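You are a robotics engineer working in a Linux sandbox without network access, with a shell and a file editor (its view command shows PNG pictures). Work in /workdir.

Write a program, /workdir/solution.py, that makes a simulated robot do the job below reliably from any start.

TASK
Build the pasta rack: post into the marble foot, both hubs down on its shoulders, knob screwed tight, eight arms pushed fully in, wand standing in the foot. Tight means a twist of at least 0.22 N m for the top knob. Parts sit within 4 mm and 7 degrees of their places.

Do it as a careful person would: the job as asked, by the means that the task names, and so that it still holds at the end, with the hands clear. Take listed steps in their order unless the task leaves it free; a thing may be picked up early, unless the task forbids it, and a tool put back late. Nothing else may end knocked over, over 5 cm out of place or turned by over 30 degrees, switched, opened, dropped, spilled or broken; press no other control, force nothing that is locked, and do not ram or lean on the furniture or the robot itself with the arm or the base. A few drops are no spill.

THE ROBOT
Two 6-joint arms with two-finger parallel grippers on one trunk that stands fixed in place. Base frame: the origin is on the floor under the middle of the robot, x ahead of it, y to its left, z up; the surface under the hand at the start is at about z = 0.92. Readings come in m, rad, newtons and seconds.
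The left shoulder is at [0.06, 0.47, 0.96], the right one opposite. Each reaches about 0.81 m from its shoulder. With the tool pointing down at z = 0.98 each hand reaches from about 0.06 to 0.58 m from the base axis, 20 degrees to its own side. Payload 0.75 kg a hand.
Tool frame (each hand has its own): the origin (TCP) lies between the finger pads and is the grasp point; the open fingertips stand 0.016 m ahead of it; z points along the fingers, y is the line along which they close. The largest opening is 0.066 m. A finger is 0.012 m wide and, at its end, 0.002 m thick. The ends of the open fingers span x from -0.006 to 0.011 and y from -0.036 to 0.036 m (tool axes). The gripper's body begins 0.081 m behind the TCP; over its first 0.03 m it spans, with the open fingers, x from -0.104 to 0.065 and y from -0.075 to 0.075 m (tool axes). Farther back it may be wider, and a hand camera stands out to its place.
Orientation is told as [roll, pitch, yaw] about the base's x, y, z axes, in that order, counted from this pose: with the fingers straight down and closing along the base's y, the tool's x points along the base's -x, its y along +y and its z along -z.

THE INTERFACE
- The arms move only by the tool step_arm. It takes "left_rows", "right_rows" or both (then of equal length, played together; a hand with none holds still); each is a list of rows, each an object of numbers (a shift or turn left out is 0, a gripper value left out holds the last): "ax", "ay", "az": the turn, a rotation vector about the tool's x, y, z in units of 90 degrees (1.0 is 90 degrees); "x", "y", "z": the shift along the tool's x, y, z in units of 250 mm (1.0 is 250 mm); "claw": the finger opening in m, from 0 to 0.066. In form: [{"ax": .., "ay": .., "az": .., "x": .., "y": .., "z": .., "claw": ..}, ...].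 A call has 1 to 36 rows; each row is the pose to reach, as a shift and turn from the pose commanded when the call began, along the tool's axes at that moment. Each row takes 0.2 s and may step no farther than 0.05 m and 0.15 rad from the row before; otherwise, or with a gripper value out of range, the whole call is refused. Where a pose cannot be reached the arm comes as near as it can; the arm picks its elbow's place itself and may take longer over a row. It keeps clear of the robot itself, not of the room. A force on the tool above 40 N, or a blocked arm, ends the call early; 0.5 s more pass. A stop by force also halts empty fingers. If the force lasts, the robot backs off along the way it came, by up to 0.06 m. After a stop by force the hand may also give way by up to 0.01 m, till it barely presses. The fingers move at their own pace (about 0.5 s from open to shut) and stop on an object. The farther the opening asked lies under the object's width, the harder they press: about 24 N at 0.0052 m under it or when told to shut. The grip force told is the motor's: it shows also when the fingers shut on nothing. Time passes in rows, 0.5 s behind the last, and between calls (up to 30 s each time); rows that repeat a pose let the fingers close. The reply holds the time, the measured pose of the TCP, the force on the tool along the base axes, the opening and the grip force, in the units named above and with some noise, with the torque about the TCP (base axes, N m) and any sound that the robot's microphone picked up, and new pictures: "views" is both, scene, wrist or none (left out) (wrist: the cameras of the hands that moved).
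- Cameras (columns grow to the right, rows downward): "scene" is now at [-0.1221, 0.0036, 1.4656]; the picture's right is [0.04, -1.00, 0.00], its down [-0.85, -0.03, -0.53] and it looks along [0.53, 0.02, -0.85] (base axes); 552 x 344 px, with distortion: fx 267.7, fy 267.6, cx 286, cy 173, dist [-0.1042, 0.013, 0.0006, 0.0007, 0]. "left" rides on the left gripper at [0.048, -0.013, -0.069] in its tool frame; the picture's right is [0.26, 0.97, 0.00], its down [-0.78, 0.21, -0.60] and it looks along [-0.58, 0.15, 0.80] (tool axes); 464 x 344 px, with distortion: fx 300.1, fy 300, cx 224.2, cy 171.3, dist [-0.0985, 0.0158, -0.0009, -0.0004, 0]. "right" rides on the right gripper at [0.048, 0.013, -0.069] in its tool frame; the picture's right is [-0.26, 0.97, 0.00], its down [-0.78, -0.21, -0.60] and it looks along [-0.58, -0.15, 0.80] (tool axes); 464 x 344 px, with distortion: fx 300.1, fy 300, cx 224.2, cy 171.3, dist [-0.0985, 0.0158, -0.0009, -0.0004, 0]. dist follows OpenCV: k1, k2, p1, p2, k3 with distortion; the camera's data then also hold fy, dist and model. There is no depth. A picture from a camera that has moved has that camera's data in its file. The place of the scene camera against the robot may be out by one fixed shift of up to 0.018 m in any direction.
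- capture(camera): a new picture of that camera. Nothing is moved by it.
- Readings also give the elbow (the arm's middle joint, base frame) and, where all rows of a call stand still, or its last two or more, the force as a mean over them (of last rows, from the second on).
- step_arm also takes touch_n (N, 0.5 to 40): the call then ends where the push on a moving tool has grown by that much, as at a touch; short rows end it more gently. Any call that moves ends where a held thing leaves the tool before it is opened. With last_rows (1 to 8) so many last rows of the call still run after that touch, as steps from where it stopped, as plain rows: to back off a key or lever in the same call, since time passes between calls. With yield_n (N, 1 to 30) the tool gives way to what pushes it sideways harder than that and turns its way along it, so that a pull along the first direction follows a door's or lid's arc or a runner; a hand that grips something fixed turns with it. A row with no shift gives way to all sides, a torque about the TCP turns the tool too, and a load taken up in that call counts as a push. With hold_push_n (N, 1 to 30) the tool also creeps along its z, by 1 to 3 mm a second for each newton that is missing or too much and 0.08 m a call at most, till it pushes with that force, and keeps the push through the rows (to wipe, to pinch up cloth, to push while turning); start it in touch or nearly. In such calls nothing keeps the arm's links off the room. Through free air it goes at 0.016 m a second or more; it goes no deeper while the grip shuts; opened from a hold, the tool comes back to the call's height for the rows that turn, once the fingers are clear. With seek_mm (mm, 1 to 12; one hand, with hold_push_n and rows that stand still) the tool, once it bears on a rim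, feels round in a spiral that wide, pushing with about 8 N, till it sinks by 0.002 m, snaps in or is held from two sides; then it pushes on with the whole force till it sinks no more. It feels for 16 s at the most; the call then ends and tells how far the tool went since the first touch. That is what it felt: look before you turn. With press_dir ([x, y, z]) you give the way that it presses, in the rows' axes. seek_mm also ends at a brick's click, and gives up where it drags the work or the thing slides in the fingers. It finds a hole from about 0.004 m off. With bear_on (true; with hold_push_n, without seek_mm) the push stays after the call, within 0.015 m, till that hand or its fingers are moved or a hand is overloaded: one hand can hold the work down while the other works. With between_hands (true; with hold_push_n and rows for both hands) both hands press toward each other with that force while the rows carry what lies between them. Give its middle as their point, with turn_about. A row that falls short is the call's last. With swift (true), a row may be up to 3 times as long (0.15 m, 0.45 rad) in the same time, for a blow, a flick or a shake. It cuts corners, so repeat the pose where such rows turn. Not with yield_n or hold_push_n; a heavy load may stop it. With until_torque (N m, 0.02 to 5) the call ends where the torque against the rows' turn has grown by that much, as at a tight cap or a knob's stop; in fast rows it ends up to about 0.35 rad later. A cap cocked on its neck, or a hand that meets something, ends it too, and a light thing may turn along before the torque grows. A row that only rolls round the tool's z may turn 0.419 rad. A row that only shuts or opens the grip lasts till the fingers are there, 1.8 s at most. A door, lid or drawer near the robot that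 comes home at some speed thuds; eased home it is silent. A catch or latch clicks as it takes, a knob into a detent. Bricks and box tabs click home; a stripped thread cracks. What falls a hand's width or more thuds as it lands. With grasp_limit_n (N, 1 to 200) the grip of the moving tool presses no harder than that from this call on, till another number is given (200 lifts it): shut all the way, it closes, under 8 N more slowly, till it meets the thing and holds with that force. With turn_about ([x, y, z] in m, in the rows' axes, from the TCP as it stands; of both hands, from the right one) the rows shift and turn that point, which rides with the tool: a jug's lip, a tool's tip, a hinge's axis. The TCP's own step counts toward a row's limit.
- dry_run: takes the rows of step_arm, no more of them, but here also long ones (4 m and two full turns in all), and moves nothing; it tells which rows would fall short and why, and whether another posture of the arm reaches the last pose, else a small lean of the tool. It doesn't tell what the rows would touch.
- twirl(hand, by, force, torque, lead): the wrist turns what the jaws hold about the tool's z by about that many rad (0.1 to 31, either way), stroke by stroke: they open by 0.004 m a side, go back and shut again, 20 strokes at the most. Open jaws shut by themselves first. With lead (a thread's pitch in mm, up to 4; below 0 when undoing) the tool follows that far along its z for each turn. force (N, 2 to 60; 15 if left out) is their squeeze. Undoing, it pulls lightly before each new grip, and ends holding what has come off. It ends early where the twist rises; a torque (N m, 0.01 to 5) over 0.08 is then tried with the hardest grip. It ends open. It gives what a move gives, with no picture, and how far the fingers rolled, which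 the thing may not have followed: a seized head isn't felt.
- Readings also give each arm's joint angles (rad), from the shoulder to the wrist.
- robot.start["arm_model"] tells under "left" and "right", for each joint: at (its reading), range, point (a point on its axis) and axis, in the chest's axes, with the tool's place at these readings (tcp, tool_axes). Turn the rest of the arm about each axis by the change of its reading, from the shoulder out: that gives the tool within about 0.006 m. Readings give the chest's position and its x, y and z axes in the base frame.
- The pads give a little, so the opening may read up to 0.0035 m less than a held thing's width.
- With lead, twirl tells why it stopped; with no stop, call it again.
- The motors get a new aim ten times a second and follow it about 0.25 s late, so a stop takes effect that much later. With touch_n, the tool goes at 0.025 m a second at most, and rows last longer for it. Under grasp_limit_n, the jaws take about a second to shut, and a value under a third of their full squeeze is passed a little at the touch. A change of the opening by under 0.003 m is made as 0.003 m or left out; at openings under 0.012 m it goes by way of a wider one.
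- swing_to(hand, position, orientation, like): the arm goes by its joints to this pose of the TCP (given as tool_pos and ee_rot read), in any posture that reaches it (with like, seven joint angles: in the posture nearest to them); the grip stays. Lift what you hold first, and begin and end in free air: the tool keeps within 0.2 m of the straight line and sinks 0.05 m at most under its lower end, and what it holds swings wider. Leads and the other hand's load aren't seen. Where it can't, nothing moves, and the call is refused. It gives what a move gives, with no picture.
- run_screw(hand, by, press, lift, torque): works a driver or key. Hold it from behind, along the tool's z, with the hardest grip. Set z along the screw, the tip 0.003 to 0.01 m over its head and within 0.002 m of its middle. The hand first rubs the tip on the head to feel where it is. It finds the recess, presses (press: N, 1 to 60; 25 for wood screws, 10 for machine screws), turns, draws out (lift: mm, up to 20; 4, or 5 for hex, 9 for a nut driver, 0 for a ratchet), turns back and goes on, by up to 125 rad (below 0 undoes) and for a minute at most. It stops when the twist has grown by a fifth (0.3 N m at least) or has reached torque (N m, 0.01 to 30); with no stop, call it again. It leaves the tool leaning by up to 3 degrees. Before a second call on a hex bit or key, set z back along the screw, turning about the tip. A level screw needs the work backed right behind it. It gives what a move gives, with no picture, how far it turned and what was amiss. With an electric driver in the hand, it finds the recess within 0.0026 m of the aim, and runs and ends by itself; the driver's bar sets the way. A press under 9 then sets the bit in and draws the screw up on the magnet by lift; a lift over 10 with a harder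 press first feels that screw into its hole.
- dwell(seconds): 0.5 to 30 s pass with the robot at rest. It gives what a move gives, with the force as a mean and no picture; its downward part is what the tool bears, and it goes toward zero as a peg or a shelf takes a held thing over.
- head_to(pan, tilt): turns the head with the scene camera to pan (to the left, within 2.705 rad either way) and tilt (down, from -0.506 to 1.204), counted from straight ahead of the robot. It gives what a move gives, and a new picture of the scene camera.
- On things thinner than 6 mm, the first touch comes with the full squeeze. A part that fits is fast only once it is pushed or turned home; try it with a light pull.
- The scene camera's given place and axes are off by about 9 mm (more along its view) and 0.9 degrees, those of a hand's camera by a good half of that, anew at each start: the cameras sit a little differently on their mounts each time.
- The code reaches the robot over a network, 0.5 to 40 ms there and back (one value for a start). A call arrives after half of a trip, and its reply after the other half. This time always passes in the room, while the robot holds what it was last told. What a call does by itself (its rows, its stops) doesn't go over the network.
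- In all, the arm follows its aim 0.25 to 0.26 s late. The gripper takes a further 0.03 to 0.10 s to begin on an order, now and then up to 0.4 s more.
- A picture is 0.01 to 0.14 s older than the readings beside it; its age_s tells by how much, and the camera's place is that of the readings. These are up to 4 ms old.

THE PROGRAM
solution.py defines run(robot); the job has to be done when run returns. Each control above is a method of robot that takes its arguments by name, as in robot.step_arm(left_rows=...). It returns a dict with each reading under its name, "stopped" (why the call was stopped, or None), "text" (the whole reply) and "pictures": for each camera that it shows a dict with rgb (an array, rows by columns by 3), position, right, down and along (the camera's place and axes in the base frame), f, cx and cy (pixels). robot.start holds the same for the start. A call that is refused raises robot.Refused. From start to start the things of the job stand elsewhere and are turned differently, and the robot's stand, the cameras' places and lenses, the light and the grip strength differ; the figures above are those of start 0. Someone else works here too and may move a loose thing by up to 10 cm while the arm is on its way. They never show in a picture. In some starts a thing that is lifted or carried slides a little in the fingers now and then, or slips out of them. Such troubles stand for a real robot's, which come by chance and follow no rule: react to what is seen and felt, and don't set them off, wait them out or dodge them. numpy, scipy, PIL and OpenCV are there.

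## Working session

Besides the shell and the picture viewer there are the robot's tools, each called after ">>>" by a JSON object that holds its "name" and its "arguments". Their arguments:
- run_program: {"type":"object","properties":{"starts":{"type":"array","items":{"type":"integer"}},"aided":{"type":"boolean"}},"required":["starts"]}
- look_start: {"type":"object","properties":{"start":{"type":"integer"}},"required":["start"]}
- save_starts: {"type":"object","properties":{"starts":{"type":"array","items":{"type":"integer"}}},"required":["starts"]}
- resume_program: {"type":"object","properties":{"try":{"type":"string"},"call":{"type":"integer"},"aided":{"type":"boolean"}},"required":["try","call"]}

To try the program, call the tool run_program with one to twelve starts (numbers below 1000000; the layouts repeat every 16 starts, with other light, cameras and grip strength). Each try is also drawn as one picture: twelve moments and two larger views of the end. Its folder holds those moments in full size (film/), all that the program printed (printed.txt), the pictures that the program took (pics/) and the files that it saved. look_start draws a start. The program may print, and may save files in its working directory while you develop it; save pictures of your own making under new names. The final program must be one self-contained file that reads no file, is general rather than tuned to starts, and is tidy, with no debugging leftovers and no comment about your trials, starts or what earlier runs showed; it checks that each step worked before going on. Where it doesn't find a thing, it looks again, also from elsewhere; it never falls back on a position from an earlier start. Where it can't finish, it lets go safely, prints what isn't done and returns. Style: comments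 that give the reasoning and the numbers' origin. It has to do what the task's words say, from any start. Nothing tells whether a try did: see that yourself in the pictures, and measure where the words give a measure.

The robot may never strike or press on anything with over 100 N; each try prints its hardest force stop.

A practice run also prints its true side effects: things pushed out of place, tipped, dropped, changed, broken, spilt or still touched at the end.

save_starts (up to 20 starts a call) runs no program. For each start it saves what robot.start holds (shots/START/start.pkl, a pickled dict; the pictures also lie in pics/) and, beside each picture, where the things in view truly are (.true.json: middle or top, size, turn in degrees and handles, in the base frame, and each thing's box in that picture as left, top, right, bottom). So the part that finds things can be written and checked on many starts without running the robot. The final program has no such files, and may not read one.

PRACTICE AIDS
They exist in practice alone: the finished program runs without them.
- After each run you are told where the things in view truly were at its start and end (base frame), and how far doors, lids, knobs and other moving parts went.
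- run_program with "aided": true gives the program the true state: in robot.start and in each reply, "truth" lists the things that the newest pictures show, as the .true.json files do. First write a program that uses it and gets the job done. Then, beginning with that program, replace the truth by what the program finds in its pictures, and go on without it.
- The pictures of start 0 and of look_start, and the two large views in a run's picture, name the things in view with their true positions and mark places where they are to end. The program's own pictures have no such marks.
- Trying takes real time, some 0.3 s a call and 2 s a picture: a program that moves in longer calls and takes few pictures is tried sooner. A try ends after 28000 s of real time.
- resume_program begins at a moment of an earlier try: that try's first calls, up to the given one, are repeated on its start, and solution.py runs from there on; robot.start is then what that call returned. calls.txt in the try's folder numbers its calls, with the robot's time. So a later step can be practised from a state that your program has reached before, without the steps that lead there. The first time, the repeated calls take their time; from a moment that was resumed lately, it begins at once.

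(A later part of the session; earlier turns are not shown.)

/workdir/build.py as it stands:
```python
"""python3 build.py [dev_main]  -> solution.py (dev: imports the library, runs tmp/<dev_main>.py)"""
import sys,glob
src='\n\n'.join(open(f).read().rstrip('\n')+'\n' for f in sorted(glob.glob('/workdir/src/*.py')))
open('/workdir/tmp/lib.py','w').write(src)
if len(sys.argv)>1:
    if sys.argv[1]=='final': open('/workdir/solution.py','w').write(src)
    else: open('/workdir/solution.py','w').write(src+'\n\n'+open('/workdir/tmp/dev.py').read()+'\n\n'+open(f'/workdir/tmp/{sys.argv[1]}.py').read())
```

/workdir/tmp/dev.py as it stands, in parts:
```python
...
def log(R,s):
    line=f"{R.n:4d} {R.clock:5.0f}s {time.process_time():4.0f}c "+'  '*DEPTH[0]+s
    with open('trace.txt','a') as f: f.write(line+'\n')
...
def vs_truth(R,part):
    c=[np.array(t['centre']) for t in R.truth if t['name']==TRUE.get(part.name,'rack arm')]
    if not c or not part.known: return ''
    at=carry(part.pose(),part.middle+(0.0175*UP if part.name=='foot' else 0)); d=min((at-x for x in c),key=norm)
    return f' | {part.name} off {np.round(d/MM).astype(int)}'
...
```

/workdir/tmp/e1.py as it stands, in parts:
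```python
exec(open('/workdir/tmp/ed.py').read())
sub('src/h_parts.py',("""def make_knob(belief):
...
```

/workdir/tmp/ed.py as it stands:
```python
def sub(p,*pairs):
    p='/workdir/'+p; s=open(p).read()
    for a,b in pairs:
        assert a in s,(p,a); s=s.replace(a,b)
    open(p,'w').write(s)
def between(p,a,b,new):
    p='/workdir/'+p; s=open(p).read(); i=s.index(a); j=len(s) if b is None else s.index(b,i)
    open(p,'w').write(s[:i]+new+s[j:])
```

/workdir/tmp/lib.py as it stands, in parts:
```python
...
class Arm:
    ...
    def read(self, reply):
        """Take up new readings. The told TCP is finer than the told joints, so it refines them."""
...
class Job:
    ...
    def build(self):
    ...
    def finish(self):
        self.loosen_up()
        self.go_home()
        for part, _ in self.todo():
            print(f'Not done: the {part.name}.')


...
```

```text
truly, at the end (base frame, m): marble foot middle [0.415, -0.002, 0.937], turned -157.0 degrees; rack post middle [0.296, 0.293, 0.933], turned 94.0 degrees; pale hub middle [0.471, 0.302, 0.935], turned 33.0 degrees; dark hub middle [0.39, 0.179, 0.935], turned 103.0 degrees; rack arm middle [0.363, -0.167, 0.941], turned -3.0 degrees; rack arm middle [0.361, -0.2, 0.941], turned -3.0 degrees; rack arm middle [0.359, -0.233, 0.941], turned -3.0 degrees; rack arm middle [0.358, -0.266, 0.941], turned -3.0 degrees; rack arm middle [0.356, -0.299, 0.941], turned -3.0 degrees; rack arm middle [0.354, -0.332, 0.941], turned -3.0 degrees; rack arm middle [0.352, -0.364, 0.941], turned -3.0 degrees; rack arm middle [0.35, -0.397, 0.941], turned -3.0 degrees; red wand middle [0.341, -0.43, 0.941], turned -93.0 degrees; top knob middle [0.401, 0.41, 0.939], turned 114.0 degrees; kitchen scale tare button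 middle [0.574, 0.275, 0.939], slid to -0.0 (shut 0.0, open 0.002); kitchen scale middle [0.66, 0.33, 0.929], turned -90.0 degrees
truly, parts that move: kitchen scale tare button slides from 0 (shut) to 2 (open) mm: -0 at the start, -0 to -0 on the way, -0 at the end
calls 14 pictures 4 sim 36s cpu 11s wall 61s
Traceback (most recent call last):
  File "solution.py", line 2299, in run
    dev_run(robot)
    ~~~~~~~^^^^^^^
  File "solution.py", line 2293, in dev_run
    else: J.build(); J.finish()
          ~~~~~~~^^
  File "solution.py", line 1959, in build
    self.get_ready(use_head=setbacks[left] % 3 < 2)
    ~~~~~~~~~~~~~~^^^^^^^^^^^^^^^^^^^^^^^^^^^^^^^^^
  File "solution.py", line 1984, in get_ready
    self.calibrate(arm)
    ~~~~~~~~~~~~~~^^^^^
  File "solution.py", line 2248, in g
    try: r=f(*a,**k)
           ~^^^^^^^^
  File "solution.py", line 2056, in calibrate
    if not self.eyes.look(arm, [target], (0,)) and target is foot:
           ~~~~~~~~~~~~~~^^^^^^^^^^^^^^^^^^^^^
  File "solution.py", line 2225, in look
    r=Eyes.look(E,eye,wanted,*a,**k); im=draw(E,E.view,list(H.things)+([eye.fingers] if eye is not E.head else []),sc)
  File "solution.py", line 2279, in look
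    fits.clear(); r=ol(s,eye,wanted,*a,**k); log(R,'     '+' '.join(x for t,x in fits if t in wanted or t.name=='fingers')+''.join(vs_truth(R,t) for t in wanted)); return r
                    ~~^^^^^^^^^^^^^^^^^^^^^
  File "solution.py", line 2248, in g
    try: r=f(*a,**k)
           ~^^^^^^^^
  File "solution.py", line 1023, in look
    view = self.capture(eye)
  File "solution.py", line 1015, in capture
    picture = self.robot.capture(camera=eye.name)['pictures'][eye.name]
              ~~~~~~~~~~~~~~~~~~^^^^^^^^^^^^^^^^^
  File "solution.py", line 2173, in g
    with open('truth.jsonl','a') as f_: f_.write(json.dumps([s.n,[[t['name'],t['centre'],t['yaw'],t['tilt']] for t in s.truth]])+'\n')
                                                                                         ~^^^^^^^
KeyError: 'yaw'

start 10: the program crashed; ended at 120 s after 37 calls; force stops 0; side effects: none; picture: runs/021_start10/film.png
truly, at the start (base frame, m): marble foot middle [0.434, -0.027, 0.937], turned 2.0 degrees; rack post middle [0.312, 0.305, 0.933], turned 96.0 degrees; pale hub middle [0.44, 0.281, 0.935], turned 150.0 degrees; dark hub middle [0.422, 0.17, 0.935], turned 117.0 degrees; rack arm middle [0.439, -0.198, 0.941], turned -13.0 degrees; rack arm middle [0.432, -0.23, 0.941], turned -13.0 degrees; rack arm middle [0.424, -0.262, 0.941], turned -13.0 degrees; rack arm middle [0.417, -0.294, 0.941], turned -13.0 degrees; rack arm middle [0.409, -0.326, 0.941], turned -13.0 degrees; rack arm middle [0.402, -0.358, 0.941], turned -13.0 degrees; rack arm middle [0.394, -0.391, 0.941], turned -13.0 degrees; rack arm middle [0.387, -0.423, 0.941], turned -13.0 degrees; red wand middle [0.372, -0.453, 0.941], turned -103.0 degrees; top knob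 middle [0.496, 0.42, 0.939], turned 4.0 degrees; notched rest middle [0.409, -0.327, 0.93], turned -103.0 degrees; water jug middle [0.62, -0.32, 1.0], turned -90.0 degrees
truly, at the end (base frame, m): marble foot middle [0.434, -0.027, 0.937], turned 2.0 degrees; rack post middle [0.312, 0.305, 0.933], turned 96.0 degrees; pale hub middle [0.44, 0.281, 0.935], turned 150.0 degrees; dark hub middle [0.422, 0.17, 0.935], turned 117.0 degrees; rack arm middle [0.439, -0.198, 0.941], turned -13.0 degrees; rack arm middle [0.432, -0.23, 0.941], turned -13.0 degrees; rack arm middle [0.424, -0.262, 0.941], turned -13.0 degrees; rack arm middle [0.417, -0.294, 0.941], turned -13.0 degrees; rack arm middle [0.409, -0.326, 0.941], turned -13.0 degrees; rack arm middle [0.402, -0.358, 0.941], turned -13.0 degrees; rack arm middle [0.394, -0.391, 0.941], turned -13.0 degrees; rack arm middle [0.387, -0.423, 0.941], turned -13.0 degrees; red wand middle [0.372, -0.453, 0.941], turned -103.0 degrees; top knob middle [0.496, 0.42, 0.939], turned 4.0 degrees; kitchen scale tare button middle [0.574, 0.275, 0.939], slid to -0.0 (shut 0.0, open 0.002); walnut middle [0.58, 0.12, 0.951], turned -168.0 degrees
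truly, parts that move: kitchen scale tare button slides from 0 (shut) to 2 (open) mm: -0 at the start, -0 to -0 on the way, -0 at the end
calls 37 pictures 12 sim 120s cpu 15s wall 140s
Traceback (most recent call last):
  File "solution.py", line 2299, in run
    dev_run(robot)
    ~~~~~~~^^^^^^^
  File "solution.py", line 2293, in dev_run
    else: J.build(); J.finish()
          ~~~~~~~^^
  File "solution.py", line 1960, in build
    self.fit(*self.todo()[0])
    ~~~~~~~~^^^^^^^^^^^^^^^^^
  File "solution.py", line 2248, in g
    try: r=f(*a,**k)
           ~^^^^^^^^
  File "solution.py", line 2260, in fit
    save_state(s,f'{R.n:04d}'); return of(s,part,seat)
                                       ~~^^^^^^^^^^^^^
  File "solution.py", line 2066, in fit
    fitting = Fitting(self.hands, part, seat, self.hands.fetch(part, seat))
                                              ~~~~~~~~~~~~~~~~^^^^^^^^^^^^
  File "solution.py", line 2248, in g
    try: r=f(*a,**k)
           ~^^^^^^^^
  File "solution.py", line 1680, in fetch
    self.pick(part, choice)
    ~~~~~~~~~^^^^^^^^^^^^^^
  File "solution.py", line 1543, in pick
    self.take(part, choice)
    ~~~~~~~~~^^^^^^^^^^^^^^
  File "solution.py", line 2248, in g
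    try: r=f(*a,**k)
           ~^^^^^^^^
  File "solution.py", line 1536, in take
    self.glance()
    ~~~~~~~~~~~^^
  File "solution.py", line 1476, in glance
    view = eyes.capture(eyes.head)
  File "solution.py", line 1015, in capture
    picture = self.robot.capture(camera=eye.name)['pictures'][eye.name]
              ~~~~~~~~~~~~~~~~~~^^^^^^^^^^^^^^^^^
  File "solution.py", line 2173, in g
    with open('truth.jsonl','a') as f_: f_.write(json.dumps([s.n,[[t['name'],t['centre'],t['yaw'],t['tilt']] for t in s.truth]])+'\n')
                                                                                         ~^^^^^^^
KeyError: 'yaw'

start 11: the program crashed; ended at 116 s after 36 calls; force stops 0; side effects: none; picture: runs/021_start11/film.png
truly, at the start (base frame, m): marble foot middle [0.417, 0.018, 0.937], turned -106.0 degrees; rack post middle [0.284, 0.304, 0.933], turned 90.0 degrees; pale hub middle [0.451, 0.511, 0.935], turned -52.0 degrees; dark hub middle [0.456, 0.208, 0.935], turned 13.0 degrees; rack arm middle [0.375, -0.126, 0.941], turned 7.0 degrees; rack arm middle [0.379, -0.159, 0.941], turned 7.0 degrees; rack arm middle [0.383, -0.191, 0.941], turned 7.0 degrees; rack arm middle [0.388, -0.224, 0.941], turned 7.0 degrees; rack arm middle [0.392, -0.257, 0.941], turned 7.0 degrees; rack arm middle [0.396, -0.289, 0.941], turned 7.0 degrees; rack arm middle [0.4, -0.322, 0.941], turned 7.0 degrees; rack arm middle [0.404, -0.355, 0.941], turned 7.0 degrees; red wand middle [0.401, -0.389, 0.941], turned -83.0 degrees; top knob middle [0.368, 0.299, 0.939], turned 79.0 degrees; notched rest middle [0.392, -0.258, 0.93], turned -83.0 degrees; water jug middle [0.62, -0.32, 1.0], turned -90.0 degrees
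truly, at the end (base frame, m): marble foot middle [0.417, 0.018, 0.937], turned -106.0 degrees; rack post middle [0.284, 0.304, 0.933], turned 90.0 degrees; pale hub middle [0.451, 0.511, 0.935], turned -52.0 degrees; dark hub middle [0.456, 0.208, 0.935], turned 13.0 degrees; rack arm middle [0.375, -0.126, 0.941], turned 7.0 degrees; rack arm middle [0.379, -0.159, 0.941], turned 7.0 degrees; rack arm middle [0.383, -0.191, 0.941], turned 7.0 degrees; rack arm middle [0.388, -0.224, 0.941], turned 7.0 degrees; rack arm middle [0.392, -0.257, 0.941], turned 7.0 degrees; rack arm middle [0.396, -0.289, 0.941], turned 7.0 degrees; rack arm middle [0.4, -0.322, 0.941], turned 7.0 degrees; rack arm middle [0.404, -0.355, 0.941], turned 7.0 degrees; red wand middle [0.401, -0.389, 0.941], turned -83.0 degrees; top knob middle [0.368, 0.299, 0.939], turned 79.0 degrees; kitchen scale tare button middle [0.574, 0.275, 0.939], slid to -0.0 (shut 0.0, open 0.002); walnut middle [0.58, 0.12, 0.951], turned -168.0 degrees
truly, parts that move: kitchen scale tare button slides from 0 (shut) to 2 (open) mm: -0 at the start, -0 to -0 on the way, -0 at the end
calls 36 pictures 12 sim 116s cpu 15s wall 144s
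Traceback (most recent call last):
  File "solution.py", line 2299, in run
    dev_run(robot)
    ~~~~~~~^^^^^^^
  File "solution.py", line 2293, in dev_run
    else: J.build(); J.finish()
          ~~~~~~~^^
  File "solution.py", line 1960, in build
    self.fit(*self.todo()[0])
    ~~~~~~~~^^^^^^^^^^^^^^^^^
  File "solution.py", line 2248, in g
    try: r=f(*a,**k)
           ~^^^^^^^^
  File "solution.py", line 2260, in fit
    save_state(s,f'{R.n:04d}'); return of(s,part,seat)
                                       ~~^^^^^^^^^^^^^
  File "solution.py", line 2066, in fit
    fitting = Fitting(self.hands, part, seat, self.hands.fetch(part, seat))
                                              ~~~~~~~~~~~~~~~~^^^^^^^^^^^^
  File "solution.py", line 2248, in g
    try: r=f(*a,**k)
           ~^^^^^^^^
  File "solution.py", line 1680, in fetch
    self.pick(part, choice)
    ~~~~~~~~~^^^^^^^^^^^^^^
  File "solution.py", line 1543, in pick
    self.take(part, choice)
    ~~~~~~~~~^^^^^^^^^^^^^^
  File "solution.py", line 2248, in g
    try: r=f(*a,**k)
           ~^^^^^^^^
  File "solution.py", line 1536, in take
    self.glance()
    ~~~~~~~~~~~^^
  File "solution.py", line 1476, in glance
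    view = eyes.capture(eyes.head)
  File "solution.py", line 1015, in capture
    picture = self.robot.capture(camera=eye.name)['pictures'][eye.name]
              ~~~~~~~~~~~~~~~~~~^^^^^^^^^^^^^^^^^
  File "solution.py", line 2173, in g
    with open('truth.jsonl','a') as f_: f_.write(json.dumps([s.n,[[t['name'],t['centre'],t['yaw'],t['tilt']] for t in s.truth]])+'\n')
                                                                                         ~^^^^^^^
KeyError: 'yaw'

start 12: the program crashed; ended at 24 s after 10 calls; force stops 0; side effects: none; picture: runs/021_start12/film.png
truly, at the start (base frame, m): marble foot middle [0.463, -0.024, 0.937], turned 82.0 degrees; rack post middle [0.364, 0.266, 0.933], turned 83.0 degrees; pale hub middle [0.527, 0.441, 0.935], turned 54.0 degrees; dark hub middle [0.458, 0.307, 0.935], turned 95.0 degrees; rack arm middle [0.421, -0.219, 0.941], turned 2.0 degrees; rack arm middle [0.422, -0.252, 0.941], turned 2.0 degrees; rack arm middle [0.424, -0.285, 0.941], turned 2.0 degrees; rack arm middle [0.425, -0.318, 0.941], turned 2.0 degrees; rack arm middle [0.426, -0.351, 0.941], turned 2.0 degrees; rack arm middle [0.428, -0.384, 0.941], turned 2.0 degrees; rack arm middle [0.429, -0.417, 0.941], turned 2.0 degrees; rack arm middle [0.431, -0.45, 0.941], turned 2.0 degrees; red wand middle [0.424, -0.483, 0.941], turned -88.0 degrees; top knob middle [0.45, 0.133, 0.939], turned 82.0 degrees; notched rest middle [0.426, -0.352, 0.93], turned -88.0 degrees; orange half middle [0.65, -0.16, 0.951], turned -168.0 degrees
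truly, at the end (base frame, m): marble foot middle [0.463, -0.024, 0.937], turned 82.0 degrees; rack post middle [0.364, 0.266, 0.933], turned 83.0 degrees; pale hub middle [0.527, 0.441, 0.935], turned 54.0 degrees; dark hub middle [0.458, 0.307, 0.935], turned 95.0 degrees; rack arm middle [0.421, -0.219, 0.941], turned 2.0 degrees; rack arm middle [0.422, -0.252, 0.941], turned 2.0 degrees; rack arm middle [0.424, -0.285, 0.941], turned 2.0 degrees; rack arm middle [0.425, -0.318, 0.941], turned 2.0 degrees; rack arm middle [0.426, -0.351, 0.941], turned 2.0 degrees; rack arm middle [0.428, -0.384, 0.941], turned 2.0 degrees; rack arm middle [0.429, -0.417, 0.941], turned 2.0 degrees; rack arm middle [0.431, -0.45, 0.941], turned 2.0 degrees; red wand middle [0.424, -0.483, 0.941], turned -88.0 degrees; top knob middle [0.45, 0.133, 0.939], turned 82.0 degrees; walnut middle [0.63, 0.07, 0.951], turned -168.0 degrees; kitchen scale tare button middle [0.624, 0.225, 0.939], slid to -0.0 (shut 0.0, open 0.002)
truly, parts that move: kitchen scale tare button slides from 0 (shut) to 2 (open) mm: -0 at the start, -0 to -0 on the way, -0 at the end
calls 10 pictures 2 sim 24s cpu 10s wall 43s
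Traceback (most recent call last):
  File "solution.py", line 2299, in run
    dev_run(robot)
    ~~~~~~~^^^^^^^
  File "solution.py", line 2293, in dev_run
    else: J.build(); J.finish()
          ~~~~~~~^^
  File "solution.py", line 1959, in build
    self.get_ready(use_head=setbacks[left] % 3 < 2)
    ~~~~~~~~~~~~~~^^^^^^^^^^^^^^^^^^^^^^^^^^^^^^^^^
  File "solution.py", line 1984, in get_ready
    self.calibrate(arm)
    ~~~~~~~~~~~~~~^^^^^
  File "solution.py", line 2248, in g
    try: r=f(*a,**k)
           ~^^^^^^^^
  File "solution.py", line 2056, in calibrate
    if not self.eyes.look(arm, [target], (0,)) and target is foot:
           ~~~~~~~~~~~~~~^^^^^^^^^^^^^^^^^^^^^
  File "solution.py", line 2225, in look
    r=Eyes.look(E,eye,wanted,*a,**k); im=draw(E,E.view,list(H.things)+([eye.fingers] if eye is not E.head else []),sc)
  File "solution.py", line 2279, in look
    fits.clear(); r=ol(s,eye,wanted,*a,**k); log(R,'     '+' '.join(x for t,x in fits if t in wanted or t.name=='fingers')+''.join(vs_truth(R,t) for t in wanted)); return r
                    ~~^^^^^^^^^^^^^^^^^^^^^
  File "solution.py", line 2248, in g
    try: r=f(*a,**k)
           ~^^^^^^^^
  File "solution.py", line 1023, in look
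    view = self.capture(eye)
  File "solution.py", line 1015, in capture
    picture = self.robot.capture(camera=eye.name)['pictures'][eye.name]
              ~~~~~~~~~~~~~~~~~~^^^^^^^^^^^^^^^^^
  File "solution.py", line 2173, in g
    with open('truth.jsonl','a') as f_: f_.write(json.dumps([s.n,[[t['name'],t['centre'],t['yaw'],t['tilt']] for t in s.truth]])+'\n')
                                                                                         ~^^^^^^^
KeyError: 'yaw'
```

```bash
cd /workdir && python3 - <<'E'
exec(open('tmp/ed.py').read())
sub('tmp/dev.py',("[t['name'],t['centre'],t['yaw'],t['tilt']]","[t.get(k_) for k_ in('name','centre','yaw','tilt')]"),
("c=[np.array(t['centre']) for t in R.truth if t['name']==","c=[np.array(t['centre']) for t in R.truth if 'centre' in t and t.get('name')=="),
("""        else: J.build(); J.finish()
    finally:""","""        else: J.build(); J.finish()
    except Exception as e:
        import traceback; log(R,'CRASH '+traceback.format_exc()); print('CRASH',repr(e)[:150])
    finally:"""))
E
python3 build.py full; grep -h "Setback" runs/021*/printed.txt; grep "!!\|REPLY" runs/021*/trace.txt | cut -c1-220; grep -v "fingers:" runs/021_start3/trace.txt | sed -n 18,75p | cut -c1-150
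```

```text
  32    94s   13c   look right [wand] [0] -> [wand] 
  34   105s   13c fit post @foot:-153
  34   105s   13c     take post <left w26 g20 s2.3>
  38   111s   14c       look left [post] [0 3 9] -> [post] 
  43   118s   14c       grasp left post <left w26 g20 s2.3> -> None w25.2 f33
  44   120s   14c   fetch post @foot:-153 -> <left w25 g0 s2.0> 
  44   120s   14c   stage 
  49   135s   16c       look right [post foot] [0 3] -> [post foot] 
  49   135s   16c     watch right post foot [ 0.4  -0.01  0.97] 1.5m -> [foot post] 1.07
  49   135s   16c   stage -> None err [ 0.9  1.5 47.3 -0.1 -0.4 -1. ] F[-5.  3.  0.]
  49   135s   16c   enter 28.0m
  54   141s   16c     creep 33.0m 10.0m -> True err [ 1.4 -1.4 30.7  0.  -0.4  0.3] F[-7.  7. -2.]
  59   145s   16c     line_up 32.0m -> None err [ 0.3 -0.3 30.7  0.  -0.3  0.2] F[ 0.  1. -5.]
  61   153s   17c       look right [post foot] [0 3] -> [post foot] 
  63   158s   18c       look right [post foot] [0 3] -> [post foot] 
  63   158s   18c     watch right post foot [ 0.4  -0.01  0.96] 0.7m -> [foot post] 0.55
  68   162s   18c     line_up 31.0m -> None err [ 0.3  0.  31.3  0.1 -0.1 -0.1] F[-1.  0. -6.]
  78   172s   18c     creep 20.0m 2.5m -> True err [-0.3 -0.8 20.1 -0.1  0.1  0.1] F[ 8. -8. -3.]
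  79   172s   18c       look right [foot post] -> [foot post] 
  79   172s   18c     height_in_picture  -> 20.4m err [-0.3 -0.8 20.1 -0.1  0.1  0.1] F[ 8. -8. -3.]
  79   172s   18c   enter -> None err [-0.3 -0.8 20.1 -0.1  0.1  0.1] F[ 8. -8. -3.]
  79   172s   18c   push_home 
  84   177s   18c     creep 0 10.0m -> True err [-0.4 -0.2  0.4 -0.1  0.2 -0. ] F[-7.  6.  1.]
  86   178s   18c       look right [foot post] -> [foot post] 
  86   178s   18c     height_in_picture  -> 0.0m err [-1.4 -0.  -0.3 -0.   0.7  0.1] F[ 2. -1.  5.]
  87   179s   18c   push_home -> None err [-1.2 -0.4  0.   0.3  0.2  0.1] F[-6.  6.  2.]
  91   187s   19c       look right [post foot] [0 3] -> [post foot] 
  93   195s   20c       look right [post foot] [0 3] -> [post foot] 
  93   195s   20c     watch right post foot [ 0.4  -0.01  1.09] 0.7m -> [foot post] 0.51
  93   195s   20c   check post right -> None [ 0.1  0.1  0.6  0.2 -0.1  0.7]
  93   195s   20c fit pale hub @post:-59
  93   195s   20c     take pale hub <left w64 g1 s2.8>
```

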